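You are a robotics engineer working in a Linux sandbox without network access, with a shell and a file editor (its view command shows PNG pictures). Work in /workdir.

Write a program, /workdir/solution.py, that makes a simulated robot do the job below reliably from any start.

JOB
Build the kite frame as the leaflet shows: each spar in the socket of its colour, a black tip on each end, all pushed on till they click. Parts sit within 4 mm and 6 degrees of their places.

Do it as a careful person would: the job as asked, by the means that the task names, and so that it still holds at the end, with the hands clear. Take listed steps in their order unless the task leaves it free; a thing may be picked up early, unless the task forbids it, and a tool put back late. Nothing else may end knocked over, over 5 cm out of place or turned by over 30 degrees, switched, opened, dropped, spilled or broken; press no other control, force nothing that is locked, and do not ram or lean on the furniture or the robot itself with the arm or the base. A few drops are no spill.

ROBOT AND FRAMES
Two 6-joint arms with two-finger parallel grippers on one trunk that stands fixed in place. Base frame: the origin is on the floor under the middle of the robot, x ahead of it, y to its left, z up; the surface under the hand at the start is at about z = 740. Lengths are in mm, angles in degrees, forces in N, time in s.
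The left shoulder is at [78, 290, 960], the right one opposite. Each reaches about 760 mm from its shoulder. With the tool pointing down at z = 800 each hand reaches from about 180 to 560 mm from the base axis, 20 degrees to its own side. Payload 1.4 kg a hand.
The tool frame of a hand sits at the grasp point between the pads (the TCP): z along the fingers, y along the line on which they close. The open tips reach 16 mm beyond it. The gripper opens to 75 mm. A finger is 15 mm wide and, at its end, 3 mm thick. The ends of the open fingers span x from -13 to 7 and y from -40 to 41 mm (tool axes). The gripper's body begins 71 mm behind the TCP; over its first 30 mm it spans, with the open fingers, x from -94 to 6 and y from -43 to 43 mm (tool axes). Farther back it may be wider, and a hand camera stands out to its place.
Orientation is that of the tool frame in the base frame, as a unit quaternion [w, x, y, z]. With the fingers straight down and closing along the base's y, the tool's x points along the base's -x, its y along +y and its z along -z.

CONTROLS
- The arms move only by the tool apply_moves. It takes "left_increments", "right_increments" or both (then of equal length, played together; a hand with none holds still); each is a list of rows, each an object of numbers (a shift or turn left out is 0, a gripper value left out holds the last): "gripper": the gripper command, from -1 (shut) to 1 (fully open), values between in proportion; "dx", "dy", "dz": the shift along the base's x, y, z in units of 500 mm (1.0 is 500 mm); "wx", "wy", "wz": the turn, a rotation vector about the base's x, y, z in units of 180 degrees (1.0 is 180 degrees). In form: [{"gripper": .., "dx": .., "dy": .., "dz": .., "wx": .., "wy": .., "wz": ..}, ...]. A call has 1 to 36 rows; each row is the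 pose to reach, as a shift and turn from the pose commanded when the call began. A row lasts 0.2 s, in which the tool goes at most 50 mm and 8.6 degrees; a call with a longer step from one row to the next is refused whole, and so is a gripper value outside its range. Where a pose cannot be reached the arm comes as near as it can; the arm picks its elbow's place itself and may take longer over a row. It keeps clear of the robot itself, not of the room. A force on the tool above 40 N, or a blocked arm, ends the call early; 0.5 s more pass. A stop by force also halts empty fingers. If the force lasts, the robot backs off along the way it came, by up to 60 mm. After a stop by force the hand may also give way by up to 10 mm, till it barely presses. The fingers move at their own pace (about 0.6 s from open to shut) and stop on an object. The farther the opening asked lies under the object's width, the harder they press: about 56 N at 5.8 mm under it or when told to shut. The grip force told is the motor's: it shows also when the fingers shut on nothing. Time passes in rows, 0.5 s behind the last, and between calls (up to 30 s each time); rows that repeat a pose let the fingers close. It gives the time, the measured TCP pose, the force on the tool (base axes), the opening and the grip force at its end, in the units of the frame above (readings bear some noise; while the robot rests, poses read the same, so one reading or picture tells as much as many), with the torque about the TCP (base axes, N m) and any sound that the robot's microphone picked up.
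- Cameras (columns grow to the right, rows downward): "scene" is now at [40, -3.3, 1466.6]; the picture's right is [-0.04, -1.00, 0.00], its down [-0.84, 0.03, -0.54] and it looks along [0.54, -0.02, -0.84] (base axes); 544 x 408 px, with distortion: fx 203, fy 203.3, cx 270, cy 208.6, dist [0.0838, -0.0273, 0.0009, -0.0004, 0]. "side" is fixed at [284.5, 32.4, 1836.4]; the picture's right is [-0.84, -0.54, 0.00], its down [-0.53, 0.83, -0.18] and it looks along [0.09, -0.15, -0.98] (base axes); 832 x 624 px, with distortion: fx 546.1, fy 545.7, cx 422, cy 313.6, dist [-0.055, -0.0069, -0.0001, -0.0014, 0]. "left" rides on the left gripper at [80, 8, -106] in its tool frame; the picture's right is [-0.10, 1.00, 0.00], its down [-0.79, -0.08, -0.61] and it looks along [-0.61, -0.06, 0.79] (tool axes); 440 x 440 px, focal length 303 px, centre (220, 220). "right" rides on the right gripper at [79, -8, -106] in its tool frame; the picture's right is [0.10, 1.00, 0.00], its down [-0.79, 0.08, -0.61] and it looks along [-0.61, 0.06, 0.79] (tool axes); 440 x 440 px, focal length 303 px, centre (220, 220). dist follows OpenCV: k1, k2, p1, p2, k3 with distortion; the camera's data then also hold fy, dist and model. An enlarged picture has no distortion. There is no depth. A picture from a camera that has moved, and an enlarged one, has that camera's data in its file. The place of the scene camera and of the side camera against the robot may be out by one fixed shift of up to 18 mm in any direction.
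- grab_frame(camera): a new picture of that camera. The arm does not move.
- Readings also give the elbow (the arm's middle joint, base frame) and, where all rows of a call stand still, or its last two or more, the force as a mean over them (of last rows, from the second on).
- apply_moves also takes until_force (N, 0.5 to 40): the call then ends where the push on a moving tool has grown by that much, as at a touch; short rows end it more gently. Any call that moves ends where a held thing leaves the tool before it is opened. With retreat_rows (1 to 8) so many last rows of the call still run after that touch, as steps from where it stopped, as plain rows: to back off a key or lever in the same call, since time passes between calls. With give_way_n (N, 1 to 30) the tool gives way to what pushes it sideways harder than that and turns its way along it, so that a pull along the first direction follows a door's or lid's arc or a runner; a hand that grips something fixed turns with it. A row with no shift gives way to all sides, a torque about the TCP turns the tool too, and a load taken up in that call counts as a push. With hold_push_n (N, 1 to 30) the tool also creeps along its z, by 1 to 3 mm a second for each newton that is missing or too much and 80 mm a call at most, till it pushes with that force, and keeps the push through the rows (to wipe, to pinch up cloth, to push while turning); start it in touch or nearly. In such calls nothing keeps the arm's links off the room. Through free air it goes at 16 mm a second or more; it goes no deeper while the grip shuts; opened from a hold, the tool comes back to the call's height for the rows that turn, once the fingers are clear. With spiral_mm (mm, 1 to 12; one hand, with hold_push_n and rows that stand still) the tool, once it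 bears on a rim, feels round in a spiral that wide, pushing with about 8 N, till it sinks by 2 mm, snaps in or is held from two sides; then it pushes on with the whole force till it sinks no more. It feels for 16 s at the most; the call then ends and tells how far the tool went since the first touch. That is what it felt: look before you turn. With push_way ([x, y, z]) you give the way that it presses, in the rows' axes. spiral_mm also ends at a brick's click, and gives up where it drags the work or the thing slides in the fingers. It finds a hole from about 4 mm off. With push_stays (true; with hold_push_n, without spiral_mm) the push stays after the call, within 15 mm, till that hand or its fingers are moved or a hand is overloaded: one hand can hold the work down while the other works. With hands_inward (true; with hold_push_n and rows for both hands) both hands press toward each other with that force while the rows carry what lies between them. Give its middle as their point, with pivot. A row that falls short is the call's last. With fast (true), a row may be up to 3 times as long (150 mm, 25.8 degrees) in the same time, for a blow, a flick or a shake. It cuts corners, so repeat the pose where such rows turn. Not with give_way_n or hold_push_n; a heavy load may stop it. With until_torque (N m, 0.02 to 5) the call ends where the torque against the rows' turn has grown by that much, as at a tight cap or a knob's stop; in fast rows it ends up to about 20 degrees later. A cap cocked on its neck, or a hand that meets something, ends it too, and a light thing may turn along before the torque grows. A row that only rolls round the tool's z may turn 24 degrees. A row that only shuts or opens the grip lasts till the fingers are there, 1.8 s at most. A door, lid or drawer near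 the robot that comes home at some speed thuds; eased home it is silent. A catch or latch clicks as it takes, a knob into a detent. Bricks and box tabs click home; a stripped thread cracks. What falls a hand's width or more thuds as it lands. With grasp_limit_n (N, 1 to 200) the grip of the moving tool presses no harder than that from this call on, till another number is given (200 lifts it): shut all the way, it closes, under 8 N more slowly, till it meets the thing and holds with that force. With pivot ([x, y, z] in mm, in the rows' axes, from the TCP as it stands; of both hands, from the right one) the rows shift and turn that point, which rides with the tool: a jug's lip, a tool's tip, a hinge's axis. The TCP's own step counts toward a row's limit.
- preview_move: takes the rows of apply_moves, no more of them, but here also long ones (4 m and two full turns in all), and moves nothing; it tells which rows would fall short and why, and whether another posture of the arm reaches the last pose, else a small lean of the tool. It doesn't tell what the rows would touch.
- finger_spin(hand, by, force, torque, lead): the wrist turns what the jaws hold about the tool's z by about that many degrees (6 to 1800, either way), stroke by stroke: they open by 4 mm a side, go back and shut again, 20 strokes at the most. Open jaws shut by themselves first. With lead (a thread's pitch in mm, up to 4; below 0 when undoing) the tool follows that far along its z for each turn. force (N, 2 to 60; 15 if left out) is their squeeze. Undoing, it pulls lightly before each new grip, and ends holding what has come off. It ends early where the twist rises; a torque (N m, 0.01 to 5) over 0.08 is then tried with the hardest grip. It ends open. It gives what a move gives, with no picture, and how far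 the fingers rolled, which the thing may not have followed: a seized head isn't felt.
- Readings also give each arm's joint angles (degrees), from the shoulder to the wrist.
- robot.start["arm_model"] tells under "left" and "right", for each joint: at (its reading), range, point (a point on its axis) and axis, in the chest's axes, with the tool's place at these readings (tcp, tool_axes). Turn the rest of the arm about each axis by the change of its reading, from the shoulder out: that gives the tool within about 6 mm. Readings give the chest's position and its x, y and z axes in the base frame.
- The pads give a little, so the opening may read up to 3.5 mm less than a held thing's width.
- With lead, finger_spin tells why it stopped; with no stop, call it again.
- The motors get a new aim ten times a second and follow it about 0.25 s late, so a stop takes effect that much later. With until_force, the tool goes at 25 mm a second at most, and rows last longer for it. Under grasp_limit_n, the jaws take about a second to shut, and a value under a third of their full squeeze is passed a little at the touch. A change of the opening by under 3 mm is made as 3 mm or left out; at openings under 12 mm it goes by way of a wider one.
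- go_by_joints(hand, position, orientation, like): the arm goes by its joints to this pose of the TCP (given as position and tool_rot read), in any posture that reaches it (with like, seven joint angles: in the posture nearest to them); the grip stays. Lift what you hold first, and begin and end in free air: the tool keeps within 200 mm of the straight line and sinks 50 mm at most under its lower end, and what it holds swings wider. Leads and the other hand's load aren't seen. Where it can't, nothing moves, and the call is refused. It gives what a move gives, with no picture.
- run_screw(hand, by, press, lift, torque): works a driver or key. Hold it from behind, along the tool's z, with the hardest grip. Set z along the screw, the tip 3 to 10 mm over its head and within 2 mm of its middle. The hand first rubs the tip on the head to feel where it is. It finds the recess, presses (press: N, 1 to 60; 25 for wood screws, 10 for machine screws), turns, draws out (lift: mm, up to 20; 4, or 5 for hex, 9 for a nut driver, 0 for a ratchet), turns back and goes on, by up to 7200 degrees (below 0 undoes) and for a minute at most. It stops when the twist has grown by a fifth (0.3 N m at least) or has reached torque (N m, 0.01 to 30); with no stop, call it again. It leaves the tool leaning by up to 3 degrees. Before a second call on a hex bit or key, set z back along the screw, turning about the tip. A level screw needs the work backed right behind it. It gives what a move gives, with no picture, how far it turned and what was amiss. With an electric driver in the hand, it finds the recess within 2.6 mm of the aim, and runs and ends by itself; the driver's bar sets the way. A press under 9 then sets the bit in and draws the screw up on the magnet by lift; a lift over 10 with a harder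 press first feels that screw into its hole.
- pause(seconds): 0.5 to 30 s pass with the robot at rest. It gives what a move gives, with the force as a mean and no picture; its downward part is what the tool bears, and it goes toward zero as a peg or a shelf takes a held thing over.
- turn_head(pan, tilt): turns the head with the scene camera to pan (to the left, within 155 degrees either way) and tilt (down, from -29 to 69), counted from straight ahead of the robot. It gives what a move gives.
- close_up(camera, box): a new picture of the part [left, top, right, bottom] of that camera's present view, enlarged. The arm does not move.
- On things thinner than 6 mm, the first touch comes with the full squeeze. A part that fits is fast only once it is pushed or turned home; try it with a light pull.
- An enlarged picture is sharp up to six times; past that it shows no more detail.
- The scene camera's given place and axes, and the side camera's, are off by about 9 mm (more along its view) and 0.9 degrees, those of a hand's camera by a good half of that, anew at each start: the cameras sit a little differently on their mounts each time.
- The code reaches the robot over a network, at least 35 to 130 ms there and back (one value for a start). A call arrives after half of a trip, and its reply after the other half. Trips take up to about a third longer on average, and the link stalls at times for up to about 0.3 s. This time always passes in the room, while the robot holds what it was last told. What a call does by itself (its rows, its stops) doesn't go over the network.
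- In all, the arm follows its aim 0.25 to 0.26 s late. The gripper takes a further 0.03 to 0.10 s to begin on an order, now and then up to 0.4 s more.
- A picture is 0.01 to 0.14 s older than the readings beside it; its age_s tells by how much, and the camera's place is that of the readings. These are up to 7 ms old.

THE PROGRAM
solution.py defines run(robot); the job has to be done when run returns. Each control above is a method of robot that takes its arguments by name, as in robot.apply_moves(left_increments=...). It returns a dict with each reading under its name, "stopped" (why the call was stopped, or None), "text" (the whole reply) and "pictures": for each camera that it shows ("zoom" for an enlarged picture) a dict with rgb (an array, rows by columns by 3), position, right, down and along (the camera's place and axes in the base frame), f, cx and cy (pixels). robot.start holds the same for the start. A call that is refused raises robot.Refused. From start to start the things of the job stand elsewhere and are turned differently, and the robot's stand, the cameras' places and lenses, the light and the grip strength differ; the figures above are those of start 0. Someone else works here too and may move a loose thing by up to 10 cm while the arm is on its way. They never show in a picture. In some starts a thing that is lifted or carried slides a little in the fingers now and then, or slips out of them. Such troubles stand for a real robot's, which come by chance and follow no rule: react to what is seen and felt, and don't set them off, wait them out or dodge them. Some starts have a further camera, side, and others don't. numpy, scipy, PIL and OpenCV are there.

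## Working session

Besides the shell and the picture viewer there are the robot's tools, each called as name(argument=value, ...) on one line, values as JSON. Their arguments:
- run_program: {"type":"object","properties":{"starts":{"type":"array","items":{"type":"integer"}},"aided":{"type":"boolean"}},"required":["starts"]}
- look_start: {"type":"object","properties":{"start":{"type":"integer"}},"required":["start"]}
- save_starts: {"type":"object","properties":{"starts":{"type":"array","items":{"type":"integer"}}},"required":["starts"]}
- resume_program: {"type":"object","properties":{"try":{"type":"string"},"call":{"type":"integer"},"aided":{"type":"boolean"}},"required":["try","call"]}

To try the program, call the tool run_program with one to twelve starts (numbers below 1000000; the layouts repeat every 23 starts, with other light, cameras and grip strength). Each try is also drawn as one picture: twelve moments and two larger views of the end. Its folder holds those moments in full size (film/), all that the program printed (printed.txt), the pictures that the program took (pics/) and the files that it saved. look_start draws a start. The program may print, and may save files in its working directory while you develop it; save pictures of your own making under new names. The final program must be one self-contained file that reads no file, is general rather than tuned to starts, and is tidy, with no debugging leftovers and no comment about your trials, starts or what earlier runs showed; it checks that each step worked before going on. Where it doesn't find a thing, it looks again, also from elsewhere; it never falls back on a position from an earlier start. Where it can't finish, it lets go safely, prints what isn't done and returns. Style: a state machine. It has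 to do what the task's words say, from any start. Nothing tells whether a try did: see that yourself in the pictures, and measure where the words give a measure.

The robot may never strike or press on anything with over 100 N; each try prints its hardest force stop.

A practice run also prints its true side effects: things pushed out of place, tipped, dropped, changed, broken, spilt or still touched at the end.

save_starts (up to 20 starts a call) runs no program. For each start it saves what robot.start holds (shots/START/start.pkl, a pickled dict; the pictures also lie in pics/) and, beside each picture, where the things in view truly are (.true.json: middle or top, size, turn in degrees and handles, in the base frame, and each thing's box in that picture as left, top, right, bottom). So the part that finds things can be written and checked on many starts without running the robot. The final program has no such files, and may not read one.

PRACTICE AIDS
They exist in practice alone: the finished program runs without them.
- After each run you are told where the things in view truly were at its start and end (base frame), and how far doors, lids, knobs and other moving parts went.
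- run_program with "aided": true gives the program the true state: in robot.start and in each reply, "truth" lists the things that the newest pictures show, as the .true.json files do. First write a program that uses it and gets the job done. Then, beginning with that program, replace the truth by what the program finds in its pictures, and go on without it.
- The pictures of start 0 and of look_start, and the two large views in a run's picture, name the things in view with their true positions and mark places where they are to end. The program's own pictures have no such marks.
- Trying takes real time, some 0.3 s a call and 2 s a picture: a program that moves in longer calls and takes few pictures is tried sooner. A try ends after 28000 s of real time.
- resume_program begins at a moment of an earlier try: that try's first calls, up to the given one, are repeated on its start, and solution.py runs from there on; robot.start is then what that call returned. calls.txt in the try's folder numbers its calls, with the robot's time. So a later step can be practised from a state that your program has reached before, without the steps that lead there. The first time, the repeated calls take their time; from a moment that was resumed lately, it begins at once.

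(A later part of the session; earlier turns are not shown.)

```bash
cd /workdir/dev; wc -l *.py | tail -80; cat build.sh; cat e_vision.py
```

```text
    48 base0.py
    77 c_parts.py
    97 d_shapes.py
    30 e1.py
    39 e2.py
    37 e3.py
     8 e4.py
    23 e5.py
    52 e6.py
    32 e7.py
     7 e8.py
    13 e9.py
   262 e_vision.py
     2 ed.py
    30 f_calib.py
    96 f_find.py
   249 g_motion.py
   140 h_plans.py
   313 k_job.py
    15 kin0.py
   197 l_fit.py
    64 mock.py
    13 mont.py
    20 t1.py
    10 t10.py
     9 t11.py
    68 t12.py
    10 t13.py
    21 t14.py
    23 t15.py
    11 t16.py
     8 t17.py
    12 t18.py
    14 t19.py
    25 t2.py
    31 t20.py
    17 t21.py
    33 t22.py
    27 t23.py
    13 t24.py
    10 t25.py
    18 t26.py
    17 t27.py
    16 t28.py
    15 t29.py
    45 t3.py
    24 t30.py
     8 t31.py
    21 t32.py
     7 t33.py
    11 t34.py
    22 t35.py
    21 t36.py
    25 t37.py
    18 t38.py
    25 t39.py
    18 t4.py
     5 t40.py
    16 t41.py
     2 t42.py
    27 t43.py
    13 t44.py
    11 t45.py
    17 t46.py
    15 t47.py
    13 t48.py
    13 t49.py
    23 t5.py
    14 t50.py
    24 t51.py
     8 t52.py
    26 t6.py
    83 t7.py
    21 t8.py
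    13 t9.py
    67 vlib.py
    62 x_exp.py
     1 x_p.py
    85 z_debug.py
  3286 total
#!/bin/bash
# usage: build.sh [final | extra.py]
cd /workdir/dev
cat a_kin.py b_body.py c_parts.py d_shapes.py e_vision.py f_calib.py f_find.py g_motion.py h_plans.py k_job.py l_fit.py > ../solution.py
if [ "$1" != final ]; then cat z_debug.py $1 >> ../solution.py; fi
python3 -m py_compile ../solution.py && wc -l ../solution.py

# ------------------------------------------------------------------ vision
TABLE_TINT = np.array([0.20, -0.37])
ECHO = 0.55  # a strong edge has echoes of up to this share of its strength beside it
PLAIN = {'wood': 0, 'black': 3}  # kinds that stand out by sharp edges rather than by colour, and how far these lie outside


def step(x):
    return 1 / (1 + np.exp(-np.clip(x, -30, 30)))


def sample(image, pixels):
    """Interpolated values of an image at a two-dimensional array of pixel positions."""
    return cv2.remap(image, np.asarray(pixels, np.float32), None, cv2.INTER_LINEAR, borderMode=cv2.BORDER_REPLICATE)


def vertex(before, here, after):
    """Where between three samples their peak lies, from -1 to 1."""
    return np.clip(0.5 * (after - before) / np.maximum(2 * here - before - after, 1e-6), -1, 1)


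def table_tint(rgb):
    """The table top's red and blue against its green, as logarithms, in a picture that shows it."""
    values = np.log(np.asarray(rgb, float).reshape(-1, 3) + 1)
    tint = values[:, [0, 2]] - values[:, [1]]
    wood = (np.abs(tint - TABLE_TINT) < (0.2, 0.15)).all(1) & (values[:, 1] > 4)
    return np.median(tint[wood], axis=0) if wood.mean() > 0.03 else TABLE_TINT


class View:
    """A picture without distortion, with its camera's pose and what kind of surface each pixel shows."""

    def __init__(self, picture, tint, offset=(0, 0, 0)):
        axes = np.column_stack([picture['right'], picture['down'], picture['along']])
        self.T = pose(Rotation.from_matrix(axes).as_matrix(), np.add(picture['position'], offset))
        self.rgb = np.asarray(picture['rgb'], np.float32)
        self.f, self.centre = float(picture['f']), np.array([picture['cx'], picture['cy']], float)
        self.size = np.array(self.rgb.shape[1::-1])
        self.tint, self.maps = tint, {}

    def project(self, points):
        """Pixels of points given in the camera's own frame."""
        return self.centre + self.f * points[..., :2] / np.maximum(points[..., 2:], 1.0)

    def rays(self, pixels):
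        return unit(np.concatenate([(pixels - self.centre) / self.f, np.ones_like(pixels[..., :1])], -1))

    def inside(self, pixels, border=0):
        return ((pixels >= border) & (pixels <= self.size - 1 - border)).all(-1)

    def balanced(self, blur):
        """The picture, blurred and freed of its camera's colour cast."""
        return cv2.GaussianBlur(self.rgb, (0, 0), blur) * np.exp(np.insert(TABLE_TINT - self.tint, 1, 0)).astype(np.float32)

    def kind(self, name):
        """How surely each pixel shows the named kind of surface, from 0 to 1."""
        if not self.maps:
            r, g, b = np.log(self.balanced(0.9) + 2).transpose(2, 0, 1)
            dim = np.log(self.balanced(1.4) + 2)
            warmth, redness = dim[..., 0] - dim[..., 2], dim[..., 0] - dim[..., 1]
            wood = step((r - b - 0.33) / 0.04) * step((g - b - 0.15) / 0.04) * step((0.95 - g + b) / 0.08)
            self.maps = {
                'red': step((r - g - 0.72) / 0.08),
                'green': step((g - r - 0.25) / 0.08) * step((g - b - 0.1) / 0.05),
                'blue': step((b - r - 0.25) / 0.08) * step((b - g - 0.1) / 0.05),
                'yellow': step((g - b - 0.9) / 0.08) * step((0.6 - r + g) / 0.05),
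                'wood': wood * step((0.42 - np.abs(r - g)) / 0.03) * step((r - g - 0.03) / 0.03),
                'black': step((0.42 - np.abs(warmth)) / 0.04) * step((0.22 - np.abs(redness)) / 0.04)
                * step((4.85 - dim[..., 1]) / 0.1),
                'table': step((TABLE_TINT.sum() + 0.085 - 2 * redness + warmth) / 0.02) * step((warmth - 0.3) / 0.04),
                'brown': step((redness - 0.33) / 0.03) * step((4.6 - dim[..., 1]) / 0.1)}
        return self.maps[name]


class Outline:
    """The edges of a shape that a view should show, the shape standing at T in the camera's frame."""

    def __init__(self, view, shape, T, others):
        scale = view.f / max(T[2, 3], 30.0)
        points, tangents, kinds = shape.edges(inverse(T)[:3, 3], max(1.0, 5 / scale))
        self.points, self.tangents = points, tangents
        pixels, normals = self.seen(view, T)
        bodies = [(shape, T)] + list(others)
        clear = cast(bodies, view.rays(pixels))[1] > np.linalg.norm(place(T, points), axis=1) - 0.7
        gap = max(2.0, 0.3 * scale) * normals
        behind, ahead = (cast(bodies, view.rays(pixels + sign * gap))[0] for sign in (-1, 1))
        keep = clear & ((behind == kinds) | (ahead == kinds)) & (behind != 'finger') & (ahead != 'finger')
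        self.points, self.kinds = points[keep], kinds[keep]
        self.tangents = (tangents * np.where(behind == kinds, 1, -1)[:, None])[keep]
        self.outer = (behind != ahead)[keep]
        self.plain = self.outer | (self.kinds == 'black')  # the edges that a picture should show clearly

    def seen(self, view, T):
        """Pixels of the edge points and their normals, which point out of the shape."""
        points = place(T, self.points)
        pixels = view.project(points)
        along = unit(view.project(points + 0.1 * self.tangents @ T[:3, :3].T) - pixels)
        return pixels, along[:, ::-1] * [1, -1]


def find_edges(view, outline, T, reach):
    """The likeliest edge within `reach` pixels of each outline point: its pixel, normal and certainty."""
    pixels, normals = outline.seen(view, T)
    scale = view.f / max(T[2, 3], 30.0)
    pad = int(max(6, 3.5 * scale)) if 'black' in outline.kinds else 6  # the rim of a black part mirrors the table
    steps = np.arange(-int(reach) - 1 - pad, int(reach) + 2 + pad)
    lines = pixels[:, None] + steps[:, None] * normals[:, None]
    along = normals[:, None, ::-1] * [1, -1] * np.clip(0.7 * scale, 3, 6)
    colours = np.mean([sample(view.rgb, lines + k * along) for k in np.linspace(-1, 1, 7)], axis=0)
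    own = np.zeros(lines.shape[:2], np.float32)
    for kind in set(outline.kinds):
        own[outline.kinds == kind] = sample(view.kind(kind), lines[outline.kinds == kind])

    def at(values, offset):
        return values[:, pad + offset:values.shape[1] - pad + offset]

    slope = np.linalg.norm((at(colours, 1) - at(colours, -1)) - 0.2 * (at(colours, 4) - at(colours, -4)), axis=2)
    sharp = slope / (at(colours, 0).mean(2) + 40)
    grain = np.clip(3 * np.percentile(sharp, 35), 0.025, 0.07)
    inner, outer = np.max([at(own, -depth) for depth in range(3, pad + 1, 3)], axis=0), at(own, 3)
    fits = np.where(outline.outer[:, None], inner * (1 - outer), 0.6 * inner * outer)
    fits = np.where((outline.kinds == 'wood')[:, None], at(own, -3) * (1 - 0.3 * outer), fits)
    fits = np.where((outline.kinds == 'black')[:, None], inner * (1 - 0.25 * outer), fits)
    peak = (sharp >= np.roll(sharp, 1, 1)) & (sharp >= np.roll(sharp, -1, 1)) & view.inside(at(lines, 0), 4)
    peak &= slope > ECHO * cv2.dilate(slope, np.ones((1, 9)))
    peak[:, [0, -1]] = False
    certainty = peak * fits * sharp ** 3 / (sharp ** 3 + grain ** 3)
    steps = steps[pad:-pad]
    best = (certainty * np.exp(-0.7 * (steps / reach) ** 2)).argmax(1).clip(1, len(steps) - 2)
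    rows = np.arange(len(best))
    offset = steps[best] + vertex(*(sharp[rows, best + k] for k in (-1, 0, 1)))
    return pixels + offset[:, None] * normals, normals, certainty[rows, best]


def nudged(T, change):
    """A pose shifted and turned about its own origin by six numbers (mm, radians)."""
    return pose(rot(change[3:]) @ T[:3, :3], T[:3, 3] + change[:3])


def difference(A, B):
    return np.concatenate([A[:3, 3] - B[:3, 3], rotvec(A[:3, :3] @ B[:3, :3].T)])


def fit_edges(view, outline, T, prior, weight, reaches):
    """Draws a pose onto the picture's edges; gives it with its information matrix and its support."""
    for reach in reaches:
        targets, normals, certainty = find_edges(view, outline, T, reach)
        for _ in range(3):
            points = place(T, outline.points)
            pixels = view.project(points)
            miss = ((targets - pixels) * normals).sum(1)
            pull = np.column_stack([normals * view.f, -(normals * (pixels - view.centre)).sum(1)]) / points[:, 2:]
            J = np.hstack([pull, np.cross(points - T[:3, 3], pull)])
            spread = max(0.7, 0.25 * reach)
            trust = certainty / (1 + (miss / spread) ** 2) / spread ** 2
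            information = J.T @ (trust[:, None] * J)
            T = nudged(T, np.linalg.solve(information + weight, J.T @ (trust * miss) - weight @ difference(T, prior)))
    counted = outline.plain & view.inside(pixels, 5)
    support = (certainty * (np.abs(miss) < 1.6))[counted].sum() / max((0.55 + 0.45 * outline.outer)[counted].sum(), 25)
    return T, information, support


def edge_fields(view, kinds, blur, stride, margin):
    """Per kind of surface, two thinned-out maps that tell where its edges run and which way they face."""
    fields = {}
    for kind in kinds:
        if kind in PLAIN:
            light = np.log(cv2.GaussianBlur(view.rgb.mean(2), (0, 0), 1.0) + 40)
            light -= cv2.GaussianBlur(light, (0, 0), 2.5)
            slope = (cv2.Sobel(light, -1, 1, 0) + 1j * cv2.Sobel(light, -1, 0, 1)) / 8
            near = cv2.dilate(view.kind(kind), np.ones((int(PLAIN[kind] * blur) * 2 + 5,) * 2))
            field = slope ** 2 / (np.abs(slope) ** 2 + 0.005 ** 2) * near / 3
        else:
            field = (cv2.Sobel(view.kind(kind), -1, 1, 0) + 1j * cv2.Sobel(view.kind(kind), -1, 0, 1)) / -8
        pair = cv2.GaussianBlur(np.dstack([field.real, field.imag]).astype(np.float32), (0, 0), blur) * 2.5 * blur
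        pair = np.dstack([np.clip(pair, -1, 1), np.full(pair.shape[:2], -0.2, np.float32)])[::stride, ::stride]
        fields[kind] = np.pad(pair, ((margin, margin), (margin, margin), (0, 0)))
    return fields


def rough_poses(view, outline, prior, spread, tilt):
    """For each of some distances, the pose near the prior whose outline, slid over the picture, matches it best."""
    middle = place(prior, outline.points.mean(0))
    scale = view.f / middle[2]
    blur = float(np.clip(0.6 * scale, 2.0, 6.0))
    stride = int(blur)
    span = int(min(spread * scale, 260) / stride) + 1
    chosen = np.flatnonzero(outline.plain)
    chosen = chosen[::len(chosen) // 70 + 1]
    fields = edge_fields(view, set(outline.kinds[chosen]), blur, stride, 2 * span)
    offsets = np.arange(-span, span + 1) * stride
    penalty = 0.08 * (offsets[:, None] ** 2 + offsets ** 2) / (spread * scale) ** 2
    ray, found = unit(middle), collections.defaultdict(list)
    for spin, depth in itertools.product(np.linspace(-tilt, tilt, 2 * int(tilt / 3.5) + 3), (-0.6, 0, 0.6)):
        R = turn(ray, spin)
        T = pose(R, middle + depth * min(spread, 25) * ray - R @ middle) @ prior
        pixels, normals = outline.seen(view, T)
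        score = np.zeros((2 * span + 1, 2 * span + 1), np.float32)
        for i in chosen:
            field, (nx, ny) = fields[outline.kinds[i]], normals[i]
            u, v = np.round(pixels[i] / stride).astype(int) + span
            window = field[max(v, 0):v + 2 * span + 1, max(u, 0):u + 2 * span + 1]
            if min(u, v) >= 0 and window.shape[:2] == score.shape:
                facing = (nx * nx - ny * ny, 2 * nx * ny) if outline.kinds[i] in PLAIN else (nx, ny)
                score += window @ np.array([*facing, 1], np.float32)
        score = score / len(chosen) - penalty - 0.02 * (spin / tilt) ** 2
        v, u = np.unravel_index(score.argmax(), score.shape)
        towards = view.rays(view.project(middle) + [offsets[u], offsets[v]])
        found[depth].append((score[v, u], pose(None, (towards - ray) * np.linalg.norm(middle)) @ T))
    return [max(poses, key=lambda item: item[0])[1] for poses in found.values()], blur


Fit = collections.namedtuple('Fit', 'T information support')
SURE = 0.45  # the share of an outline that has to lie on edges for a thing to count as seen


def track(view, shape, expected, spread, tilt, others=()):
    """Finds a shape within about `spread` mm and `tilt` degrees of where it is expected (base frame)."""
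    to_camera = inverse(view.T)
    prior = to_camera @ expected
    others = [(other, to_camera @ T) for other, T in others]
    if prior[2, 3] < 30:
        return Fit(expected, np.zeros((6, 6)), 0.0)
    outline = Outline(view, shape, prior, others)
    if outline.outer.sum() < 8:
        return Fit(expected, np.zeros((6, 6)), 0.0)
    weight = np.diag(np.repeat([3 / spread, 3 / np.radians(tilt)], 3) ** 2)
    starts, blur = rough_poses(view, outline, prior, spread, tilt)
    fits = []
    for T in starts:
        for reaches in ((3 * blur, 2 * blur), (1.5 * blur, 4), (3, 2.5)):
            outline = Outline(view, shape, T, others)
            if outline.outer.sum() < 8:
                break
            T, information, support = fit_edges(view, outline, T, prior, weight, reaches)
        else:
            fits.append(Fit(view.T @ T, information, support))
    return max(fits, key=lambda fit: fit.support, default=Fit(expected, np.zeros((6, 6)), 0.0))


def between_sides(view, T, others):
    """Corrects the pose of a spar's end by the sharpest edges that run along it; shading does not mislead this."""
    to_camera = inverse(view.T)
    T, others = to_camera @ T, [(other, to_camera @ at) for other, at in others]
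    for reach in (2.0, 0.7):
        axis, side = place(T, np.arange(-3, -70, -0.25)[:, None] * EX), unit(np.cross(T[:3, 0], T[:3, 3]))
        axis = axis[view.inside(view.project(axis), 20) & (cast(others, unit(axis))[1] > np.linalg.norm(axis, axis=1) + 8)]
        if len(axis) < 100:
            break
        middles, pace = [], 0.5 * T[2, 3] / view.f
        across = np.arange(-7, 7, pace)
        for stretch in np.array_split(axis, 4):
            light = np.log(cv2.blur(sample(view.rgb, view.project(stretch[:, None] + across[:, None] * side)), (1, 9)) + 100)
            slope = np.roll(light, 2, 1) - np.roll(light, -2, 1) - (np.roll(light, 6, 1) - np.roll(light, -6, 1)) / 3
            sharp = np.median(np.linalg.norm(slope, axis=2), axis=0)
            best = (sharp * (np.abs(across - [[-SPAR_RADIUS], [SPAR_RADIUS]]) < reach)).argmax(1)
            edges = across[best] + pace * vertex(sharp[best - 1], sharp[best], sharp[best + 1])
            middles.append((stretch.mean(0) + edges.mean() * side) * 2 * SPAR_RADIUS / (edges[1] - edges[0]))
        middle, way = np.mean(middles, axis=0), unit(-np.polyfit(np.arange(4), middles, 1)[0])
        along = np.linalg.lstsq(np.column_stack([-way, T[:3, 3]]), middle, rcond=None)[0][0]
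        T = pose(swing(T[:3, 0], way) @ T[:3, :3], middle + along * way)
    return view.T @ T
```

```bash
cd /workdir/dev; cat l_fit.py
```

```text
    # ................................................................. fitting a part
    def gauge(self, hand, view=None, spread=8):
        """Sees how the load sits in the fingers; tells whether that is still near its working grasp."""
        part, T, first = hand.load, hand.T @ hand.load_pose, view is None
        sort, meant = SORTS[part.sort], inverse(WORKING[part.sort].T)
        view = view or self.rig.look(hand, np.array([[*place(T, sort.middle), sort.radius + spread]]))
        fit = track(view, SHAPES[part.name], T, spread, spread, [hand.fingers()])
        if fit.support < SURE:
            return False
        seen = inverse(hand.T) @ fit.T
        if part.sort == 'tip':  # the grasp tells its distance and its tilt better than a picture
            known = blend(meant, seen, 0.4) if first else hand.load_pose
            seen = levelled(seen, known, place(inverse(hand.T), view.T[:3, 3]))
        hand.load_pose = seen
        return np.linalg.norm(seen[:3, 3] - meant[:3, 3]) < 10 and angle_between(seen[:3, 0], meant[:3, 0]) < 15

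    def seat_pose(self):
        return self.holder.T @ self.seat

    def gap(self):
        """The part's origin as seen from its seat: along the axis and across it."""
        return place(inverse(self.seat_pose()), (self.fitter.T @ self.fitter.load_pose)[:3, 3])

    def lined_up(self, along, aside=(0, 0, 0)):
        """The tool pose that has the part on the seat's axis, that far in front of the seat."""
        seat, part = self.seat_pose(), self.fitter.T @ self.fitter.load_pose
        aligned = pose(swing(part[:3, 0], seat[:3, 0]) @ part[:3, :3], place(seat, along * EX + aside))
        return aligned @ inverse(self.fitter.load_pose)

    def sight(self, spread, tilt, apart=True):
        """Measures the seat, and the part too while they are apart, in one picture of the fitting hand."""
        hand, step, seat = self.fitter, self.steps[0], self.seat_pose()
        sort = SORTS[step[0]]
        view = self.rig.look(hand, np.array([[*place(hand.T @ hand.load_pose, sort.middle / 2), sort.radius * 0.7],
                                             [*place(seat, -20 * EX), 24 + spread]]))
        if apart and not self.gauge(hand, view, 4):
            raise Trouble('the part has shifted in the fingers')
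        frame = seat @ inverse(seat_in_frame(*step))
        others = [hand.fingers(), (SHAPES[hand.load.name], hand.T @ hand.load_pose),
                  (finger_shape(self.holder.width), frame @ inverse(self.holder.load_pose))]
        name, expected = ('cross', frame) if step[0] == 'spar' else ('end', seat)
        fit = track(view, SHAPES[name], expected, spread, tilt, others)
        if fit.support < SURE:
            raise Trouble('the seat is not seen')
        self.seat = inverse(self.holder.T) @ fit.T @ inverse(expected) @ seat

    def present(self):
        """Holds the frame out, and brings the part to where its camera sees the seat."""
        rig, holder, fitter, step = self.rig, self.holder, self.fitter, self.steps[0]
        for hand in (fitter, holder):
            if not self.gauge(hand):
                hand.working = False
                raise Trouble(f'the {hand.load.name} does not sit right in the fingers')
        frame, part = posture(*step)
        held = frame @ inverse(holder.load_pose)
        if holder.body().margins(holder.arm.joints(held), fitter.body().at(fitter.q))[6:8].min() < 25:
            self.park(fitter)
        rig.travel(holder, held, settle=True)
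        part = holder.T @ inverse(held) @ part @ shift(-PLUG_LENGTH if step[0] == 'spar' else 8)
        rig.travel(fitter, part @ inverse(fitter.load_pose) @ BACK, settle=True)
        self.seat = holder.load_pose @ seat_in_frame(*step)
        self.sight(40 if step[0] == 'spar' else 50, 14)
        rig.slide(fitter, self.lined_up(20) @ BACK, self.lined_up(20), stride=14)
        rig.close_in(fitter, self.lined_up(14), self.lined_up(2))
        print('      closed', self.gap())
        return self.align

    def align(self):
        """Steers the part onto the seat's axis. After a miss it aims nearer or farther, which a picture tells least."""
        for attempt in range(8):
            self.sight(8 if attempt else 22, 4)
            eye = place(inverse(self.seat_pose()) @ self.fitter.T, self.fitter.mount[:3, 3])
            aside = unit(eye * (0, 1, 1)) * (0, 2.5, -2.5, 5, -5)[self.misses % 5]
            gap, part = self.gap() - aside, self.fitter.T @ self.fitter.load_pose
            if (attempt and gap[0] < 10 and np.hypot(*gap[1:]) < 0.9 + 0.15 * attempt
                    and angle_between(part[:3, 0], self.seat_pose()[:3, 0]) < 2 + 0.3 * attempt):
                return self.insert
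            self.rig.close_in(self.fitter, self.lined_up(7, aside), self.lined_up(-5, aside))
            print('      closed', self.gap() - aside)
        raise Trouble('the part does not settle in line')

    def creep(self, distance, stride, shaking=True):
        """Moves the part along the seat's axis in steps, shaking after each so that nothing sticks."""
        hand, count = self.fitter, int(np.ceil(abs(distance) / stride))
        start, way = hand.arm.tool(hand.aim), self.seat_pose()[:3, 0]
        shake = (0, *SEATING[hand.load.sort].shake * shaking)
        aims = [hand.arm.joints(shift(*(way * distance * (i + 1) / count)) @ start, nearest=True) for i in range(count)]
        self.rig.play({hand: [aim + size * DEAD_BAND for aim in aims for size in shake]}, strict=False)

    def insert(self):
        """Slides the part in without force; it has to stop at the seat's depth, and to be seen on its axis."""
        depth = SEATING[self.fitter.load.sort].depth
        self.creep(-self.gap()[0] - 11, 3, shaking=False)
        print('crossed', self.gap())
        self.creep(-12, 6)
        print('in', self.gap())
        if -depth - 5 < self.gap()[0] < -depth / 2:
            self.sight(14, 4, apart=False)
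            print('seen', self.gap())
            if np.hypot(*self.gap()[1:]) < 5:
                return self.press
        self.misses += 1
        if self.misses % 5 == 0:
            raise Trouble('the part does not find its seat')
        self.creep(34, 17)
        return self.align

    def press(self):
        """Both hands push toward each other, harder each time, until all that was loose has clicked."""
        holder, fitter, step = self.holder, self.fitter, self.steps[0]
        for force in SEATING[step[0]].forces:
            seat, part = holder.T @ holder.load_pose @ seat_in_frame(*step), fitter.T @ fitter.load_pose
            rise, rest = np.linspace(0, 1, 3 + force // 3), {hand: hand.aim for hand in (holder, fitter)}
            ramp = np.concatenate([rise[1:-1], rise[::-1]])[:, None]
            if not self.rig.play({holder: holder.aim + ramp * holder.push(force * seat[:3, 0], seat[:3, 3]),
                                  fitter: fitter.aim + ramp * fitter.push(-force * part[:3, 0], part[:3, 3])}, strict=False):
                self.rig.play({hand: np.linspace(hand.aim, rest[hand], len(rise))[1:] for hand in rest}, strict=False)
            print('press', force, self.gap(), 'snap' * (sum(self.rig.heard) - len(self.fitted)))
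            if sum(self.rig.heard) > len(self.fitted):
                return self.release
        if self.rig.heard[-1:] == [-1]:  # the spar has popped from its socket, and a pull would draw it out
            self.troubles += 1
            return self.press
        return self.test

    def test(self):
        """Without a click to go by, draws the fitting hand back: a part that is fast takes the frame along."""
        before = self.gap()[0]
        self.creep(27, 14)
        print('pull', self.gap())
        if self.gap()[0] - before > 8:
            raise Trouble('the part is not fast')
        self.creep(-18, 18)
        return self.release

    def release(self):
        hand = self.fitter
        self.fitted.append(self.steps[0])
        self.troubles, self.misses, self.seat = 0, 0, None
        opening, hand.load = WORKING[hand.load.sort].opening, None
        self.rig.grip(hand, opening)
        self.rig.slide(hand, hand.T @ BACK, stride=12)
        self.park(hand)
        return self.choose

    # ....................................................... troubles, and the end
    def recover(self):
        """Notes what has slipped out, and takes the hands away from the frame and the table."""
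        rig, fitter = self.rig, self.fitter
        hands = (fitter, self.holder)
        for hand in hands:
            if hand.load and hand.width < 2:
                part, hand.load = hand.load, None
                part.T, part.known, part.laid = hand.T @ hand.load_pose, False, False
                part.T[2, 3] += LYING_Z - part.spot[2]
                self.loose.append(part)
            elif hand.load:
                rig.grip(hand, 0)
        if self.seat is not None:
            if fitter.load and self.holder.load and self.gap()[0] < 8 and np.hypot(*self.gap()[1:]) < 25:
                before = self.gap()[0]
                self.creep(max(20, 14 - before), 10)
                if before < -8 and self.gap()[0] - before < 8:
                    self.creep(before - 14, 18)
                    return self.release
            self.seat = None
            rig.slide(fitter, fitter.T @ BACK, stride=12, slack=40)
            self.park(fitter)
        for hand in hands:
            if hand.body().margins(hand.q, hand.body().at(hand.q))[0] < -5:
                rig.slide(hand, *way_out(hand.body(), hand.T), slack=40)
        return self.survey if self.missing() else self.calibrate if self.uncalibrated else self.choose

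    def give_up(self):
        """Lays down what the hands hold, as well as can be done."""
        for step in (self.recover, *[self.lay] * 2):
            self.hand, self.user = self.fitter if self.fitter.load else self.holder, None
            try:
                if self.hand.load or step == self.recover:
                    step()
            except (Trouble, self.rig.robot.Refused) as trouble:
                print(f'while letting go: {trouble}')

    def finish(self):
        for hand in self.rig.hands.values():
            try:
                self.park(hand)
            except (Trouble, self.rig.robot.Refused) as trouble:
                print(f'the {hand.name} hand is not parked: {trouble}')
        undone = [f'{colour} spar' if sort == 'spar' else f'tip of the {colour} spar' for sort, colour in self.steps]
        undone += ['a joint that has popped out or not been heard to click'] * (sum(self.rig.heard) < len(self.fitted))
        print('Not done: ' + ', '.join(undone) if undone else 'The kite frame is built.')


def run(robot):
    Job(robot).run()
```

```bash
cd /workdir/dev; cat k_job.py
```

```text
# ----------------------------------------------------------- the state machine
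class Job:
    """Each state is a method that does one step, checks it and gives the next state.

    The left hand holds the frame by its fin and the right hand fits the parts. A part that cannot be taken
    in its working grasp where it lies is first laid on the bare table, turned to suit that grasp.
    """
    PATIENCE = 14  # troubles that one step of the leaflet may have

    def __init__(self, robot):
        self.rig, self.table = Rig(robot), TableMap()
        self.holder, self.fitter = self.rig.hands['left'], self.rig.hands['right']
        self.loose, self.fitted, self.troubles, self.scans = [], [], 0, 0
        self.uncalibrated = list(self.rig.hands.values())
        self.part = self.user = self.hand = self.grasp = None  # what is fetched, for which hand, by which, and how
        self.seat, self.misses = None, 0  # the seat's pose in the holding hand, and how often the part has missed it

    def run(self):
        state = self.survey
        while state and self.troubles < self.PATIENCE:
            try:
                state = state()
            except (Trouble, self.rig.robot.Refused) as trouble:
                print(f'{state.__name__}: {trouble}')
                state, self.troubles = self.recover, self.troubles + 1
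        if state:
            self.give_up()
        self.finish()

    # .......................................................... what is left to do
    @property
    def steps(self):
        return [step for step in LEAFLET if step not in self.fitted]

    def wanted(self):
        """How many parts of each name are still to be taken from the table."""
        names = collections.Counter(['cross'] + [colour if sort == 'spar' else sort for sort, colour in self.steps])
        return names - collections.Counter(hand.load.name for hand in self.rig.hands.values() if hand.load)

    def missing(self):
        return self.wanted() - collections.Counter(part.name for part in self.loose)

    def nearest(self, name, hand):
        """The loose part of that name that the hand gets most easily."""
        return min((part for part in self.loose if part.name == name), default=None,
                   key=lambda part: self.reach(hand, part) - 500 * part.laid)

    @staticmethod
    def reach(hand, part):
        return np.linalg.norm((part.spot - hand.arm.base)[:2])

    def choose(self):
        for hand in (self.fitter, self.holder):
            if hand.load and not (hand.working and self.holder.load):
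                self.hand, self.user = hand, self.holder if hand.load.sort == 'cross' else self.fitter
                return self.lay
        if not self.steps:
            return self.put_down if self.holder.load else None
        if self.holder.load and self.fitter.load:
            return self.present
        sort, colour = self.steps[0]
        self.part, self.user = self.nearest(colour if sort == 'spar' else sort, self.fitter), self.fitter
        if not self.holder.load:
            frame = self.nearest('cross', self.holder)
            beyond = [part for part in self.loose if part.name != 'cross' and part.name in self.wanted() and not part.laid
                      and (part.awkward or self.reach(self.fitter, part) > max(self.reach(self.holder, part), 520))]
            self.part, self.user = (beyond[0], self.fitter) if beyond and frame and frame.known else (frame, self.holder)
        if self.part is None:
            raise Trouble('a part is missing')
        return self.plan if self.part.known else self.inspect

    # ............................................................. finding the parts
    def park(self, hand):
        distance, angle = pose_gap(hand.T, parking(hand))
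        if distance > 30 or angle > 8:
            self.rig.travel(hand, parking(hand))

    def parked(self, hand, with_frame=False):
        """The balls of an arm as it waits, with its present load or with the whole frame."""
        if with_frame:
            body = Body(hand, 7, carry(inverse(WORKING['cross'].T), frame_balls(LEAFLET)))
            return body.at(hand.arm.joints(FRAME_PARK @ WORKING['cross'].T))
        return hand.body().at(hand.arm.joints(parking(hand)))

    def covers(self, margin):
        """Balls over all that hides the table or is known not to be a new find."""
        known = [carry(part.T, part.balls()) + [0, 0, 0, 14] for part in self.loose if part.known and part.fitted]
        return np.vstack([self.rig.covers(margin)] + known)

    def note(self, views):
        """Adds the missing parts that the views of one camera show to the list of loose parts."""
        before, missing = list(self.loose), self.missing()
        for view in views:
            for name, spot in sightings(view, self.covers(0)):
                apart = [np.linalg.norm(part.spot - spot) - (38 if part in before or name != 'tip' else 12)
                         for part in self.loose if part.name == name]
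                if name in missing and min(apart, default=1) > 0 and (name != 'tip' or recognise(view, name, spot, 10)):
                    self.loose.append(Part(name, spot, self.fitted if name == 'cross' else []))

    def survey(self):
        """Searches the table through the fixed cameras, in enlarged tiles."""
        for hand in self.rig.hands.values():
            self.park(hand)
        self.loose = [part for part in self.loose if part.known]
        for camera, whole in self.rig.fixed.items():
            pixels = whole.project(place(inverse(whole.T), self.table.points[8:-8, 12:-12]))
            pixels = pixels[whole.inside(pixels)]
            size = min(whole.size[0], 0.5 * whole.size[0] * whole.f / np.linalg.norm(whole.T[:3, 3] - (450, 0, TABLE_Z)) * 1.6)
            size = np.round(whole.size * size / whole.size[0])
            low, high = pixels.min(0), np.maximum(pixels.max(0) - size, pixels.min(0))
            counts = np.ceil((high - low) / (0.8 * size)).astype(int) + 1
            views = []
            for corner in itertools.product(*map(np.linspace, low, high, counts)):
                corner = np.minimum(np.round(corner), whole.size - size)
                if ((pixels > corner + 0.1 * size) & (pixels < corner + 0.9 * size)).all(1).any():
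                    views.append(self.rig.close_up(camera, [*corner, *(corner + size)]))
                    self.table.update(camera, views[-1], self.rig.covers(30))
            self.note(views)
            if not self.missing():
                break
        return self.calibrate if self.uncalibrated else self.scan

    def calibrate(self):
        """Finds each hand camera's true place from the fingertips, seen against the bare table."""
        hand, distances = self.uncalibrated[0], self.distances()
        reach = np.linalg.norm(self.table.points - hand.arm.base, axis=-1)
        score = distances - 0.3 * np.abs(reach - 470) + self.rig.random.normal(size=reach.shape) * 10 * self.troubles
        spot = self.table.points.reshape(-1, 3)[score.argmax()]
        for distance in (130, 230, 180):  # each puts the hand's shadow elsewhere
            T = viewpoint(hand, spot, distance, self.parked(self.rig.other(hand)), 25 - 0.7 * distance)
            error = None if T is None else camera_error(self.visit(hand, T), hand.T, hand.width)
            if error is not None:
                hand.camera_error = error
                self.park(self.uncalibrated.pop(0))
                return self.calibrate if self.uncalibrated else self.scan
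        raise Trouble('the fingertips are not seen clearly')

    def scan(self):
        """Looks for what the fixed cameras have missed with the hands' cameras, patch by patch."""
        patches = [np.array([x, y, LYING_Z]) for x, ys in ((400, (400, 140, -140, -400)), (600, (-400, -140, 140, 400))) for y in ys]
        for _ in patches:
            if not self.missing():
                break
            spot, self.scans = patches[self.scans % len(patches)], self.scans + 1
            hand, T = self.spectator(spot, 210, self.holder if spot[1] > 0 else self.fitter)
            if hand:
                self.note([self.visit(hand, T)])
        if self.missing() and self.holder.load:
            return self.put_down
        return self.choose

    def spectator(self, spot, distance, preferred):
        """An empty hand that can look at a spot, and its pose for that."""
        for hand in (preferred, self.rig.other(preferred)):
            T = None if hand.load else viewpoint(hand, spot, distance, self.parked(self.rig.other(hand)))
            if T is not None:
                return hand, T
        return None, None

    def visit(self, hand, T):
        self.park(self.rig.other(hand))
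        hand.opening = 75
        self.rig.travel(hand, T)
        return self.rig.look(hand)

    def inspect(self):
        """Goes near a part to see exactly where and how it lies."""
        part = self.part
        for hand in self.rig.hands.values():  # things lie well clear of the walls
            hand.wall = np.clip(SIDE[hand.name] * part.spot[1] + 130, hand.wall, NEAREST_WALL + 120)
        nearer = min(self.rig.hands.values(), key=lambda hand: self.reach(hand, part) - 120 * (hand is self.user))
        hand, T = self.spectator(part.spot, 130, nearer)
        if hand is None and self.holder.load:
            part.laid, part.awkward = False, True
            return self.put_down
        self.loose.remove(part)
        if hand is None:
            raise Trouble(f'the {part.name} cannot be looked at')
        others = [other.spot for other in self.loose if other.known and other.name == part.name]
        spots = [spot for name, spot in sightings(self.visit(hand, T), self.covers(0)) if name == part.name
                 and all(np.linalg.norm(spot - other) > 25 for other in others)]
        for spot in sorted(spots, key=lambda spot: np.linalg.norm(spot - part.spot))[:2] + [part.spot]:
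            view = self.rig.look(hand, np.array([[*spot, SORTS[part.sort].radius + 30]]))
            fit = recognise(view, part.name, spot, 28, [hand.fingers()])
            if fit:
                part.T, part.known, part.laid = upright(part.sort, fit.T), True, False
                self.loose = [part] + [other for other in self.loose if other.known or not part.explains(other)]
                return self.choose
        raise Trouble(f'the {part.name} is not where it was seen')

    # ...................................................... picking up and laying down
    def distances(self, without=None):
        balls = [carry(part.T, part.balls()) if part.known else np.array([[*part.spot, SORTS[part.sort].radius + 12]])
                 for part in self.loose if part is not without]
        return self.table.distances(np.vstack(balls + [np.zeros((0, 4))]))

    def lay_plan(self, hand, part, grasp, user):
        uses = [(hand, grasp, self.parked(self.rig.other(hand)))]
        if user:
            uses.append((user, WORKING[part.sort], self.parked(self.rig.other(user), user is self.fitter)))
        return plan_lay(self.table, self.distances(part), part, uses)

    def plan(self):
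        """Chooses the hand and the grasp: the working grasp if it can be had, else one to move the part with."""
        part, user = self.part, self.user
        if part.sort == 'cross' or (part.laid and self.holder.load):
            self.hand, self.grasp = user, WORKING[part.sort]
            if pick_spare(user, part, self.grasp, self.parked(self.rig.other(user))) > 4:
                return self.pick
        options, self.troubles = [], self.troubles + part.laid
        for hand in (hand for hand in self.rig.hands.values() if not hand.load):
            other = self.parked(self.rig.other(hand))
            for cost, grasp in fetching_grasps(part.name, (0, -5, 5)[part.fumbles % 3]):
                room = pick_spare(hand, part, grasp, other)
                if room > 4:
                    cost += 6 * (hand is not user) + 5 * min(part.fumbles, 3) * self.rig.random.normal()
                    options.append((cost - min(room, 22), hand, grasp))
        plans = []
        for cost, hand, grasp in sorted(options, key=lambda option: option[0]):
            plan = self.lay_plan(hand, part, laying(grasp.T, grasp.width), user)
            plans += [(cost - plan[0], hand, grasp)] if plan else []
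            if len(plans) == 4:
                break
        if plans:
            _, self.hand, self.grasp = min(plans, key=lambda plan: plan[0])
            return self.pick
        if self.holder.load:
            part.laid, part.awkward = False, True
            return self.put_down
        part.known = False
        raise Trouble(f'no hand can take the {part.name}')

    def locate(self, hand, part, spread):
        """Corrects the pose of a part that lies in front of the hand; gives how far off it was, or None."""
        before, sort = part.T, SORTS[part.sort]
        view = self.rig.look(hand, np.array([[*part.spot, sort.radius + spread]]))
        guesses = [before] + [before @ END_FOR_END] * (part.sort == 'tip')
        fit = max((track(view, SHAPES[part.name], guess, spread, 14, [hand.fingers()]) for guess in guesses),
                  key=lambda fit: fit.support)
        if fit.support < SURE:
            return None
        part.T = upright(part.sort, fit.T)
        if part.T[:3, 0] @ before[:3, 0] < 0 and self.grasp is not WORKING[part.sort]:
            self.grasp, before = self.grasp._replace(T=END_FOR_END @ self.grasp.T), before @ END_FOR_END
        return pose_gap(before, part.T)

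    def pick(self):
        rig, hand, part, grasp = self.rig, self.hand, self.part, self.grasp
        self.park(rig.other(hand))
        hand.opening, part.fumbles = grasp.opening, part.fumbles + 1
        far = approach(part.sort, part.T, grasp)[0]
        rig.travel(hand, far, settle=True)
        for spread in (32, 12, 10, 10):
            gap, grasp = self.locate(hand, part, spread), self.grasp
            if gap is None or gap[1] > 25:
                rig.slide(hand, far)
                part.known = gap is not None
                raise Trouble(f'the {part.name} does not lie as expected')
            if spread < 32 and gap[0] < 6:
                break
            rig.slide(hand, approach(part.sort, part.T, grasp)[1], shake=WOBBLE, learn=0.6)
        _, near, tool = approach(part.sort, part.T, grasp)
        free = grasp is not WORKING[part.sort]  # the fingers end in the air, where friction may leave them short
        rig.slide(hand, tool, stride=6, shake=SHIVER, learn=0.8 * free)
        if free and pose_gap(hand.T, tool)[0] > 2.5:
            rig.slide(hand, tool, shake=SHIVER)
        rig.grip(hand, 0)
        if abs(hand.width - grasp.width) > 2.2:
            width = hand.width
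            rig.grip(hand, grasp.opening)
            rig.slide(hand, near, far)
            part.known = False
            raise Trouble(f'the fingers stopped at {width} mm on the {part.name}')
        self.loose.remove(part)
        part.fumbles = 0
        hand.load, hand.load_pose, hand.working = part, inverse(grasp.T), not free
        lifted, up, back = way_out(hand.body(), tool)
        rig.slide(hand, lifted, stride=6)
        rig.slide(hand, up, back, slack=20)
        return self.choose

    def put_down(self):
        self.troubles += 1
        self.hand, self.user = self.holder, self.holder if self.steps else None
        return self.lay

    def lay(self):
        """Lays the hand's load on a bare spot where the hand that needs it next can take it."""
        rig, hand, part = self.rig, self.hand, self.hand.load
        self.park(rig.other(hand))
        for camera, whole in rig.fixed.items():
            self.table.update(camera, rig.close_up(camera, [0, 0, *whole.size]), rig.covers(30))
        grasp = laying(inverse(hand.load_pose), hand.width)
        plan = self.lay_plan(hand, part, grasp, self.user) or self.lay_plan(hand, part, grasp, None)
        if plan is None:
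            raise Trouble(f'there is no room for the {part.name}')
        tool = plan[1] @ grasp.T
        lifted, up, _ = way_out(hand.body(), tool)
        rig.travel(hand, up, settle=True)
        if part.fitted:  # held loosely, the frame settles on the table without bending its joints
            rig.slide(hand, shift(z=28) @ tool, stride=14)
            rig.grip(hand, 0, LOOSE_GRIP)
            rig.slide(hand, shift(z=-8) @ tool, stride=3)
        else:
            rig.slide(hand, lifted, stride=14)
            rig.slide(hand, shift(z=-5) @ tool, stride=4, shake=SHIVER)
        part.T, part.laid, hand.load = plan[1], True, None
        self.loose.append(part)
        rig.grip(hand, grasp.opening)
        rig.slide(hand, *way_back(tool), stride=14)
        return self.survey if self.missing() and part.sort == 'cross' else self.choose
```

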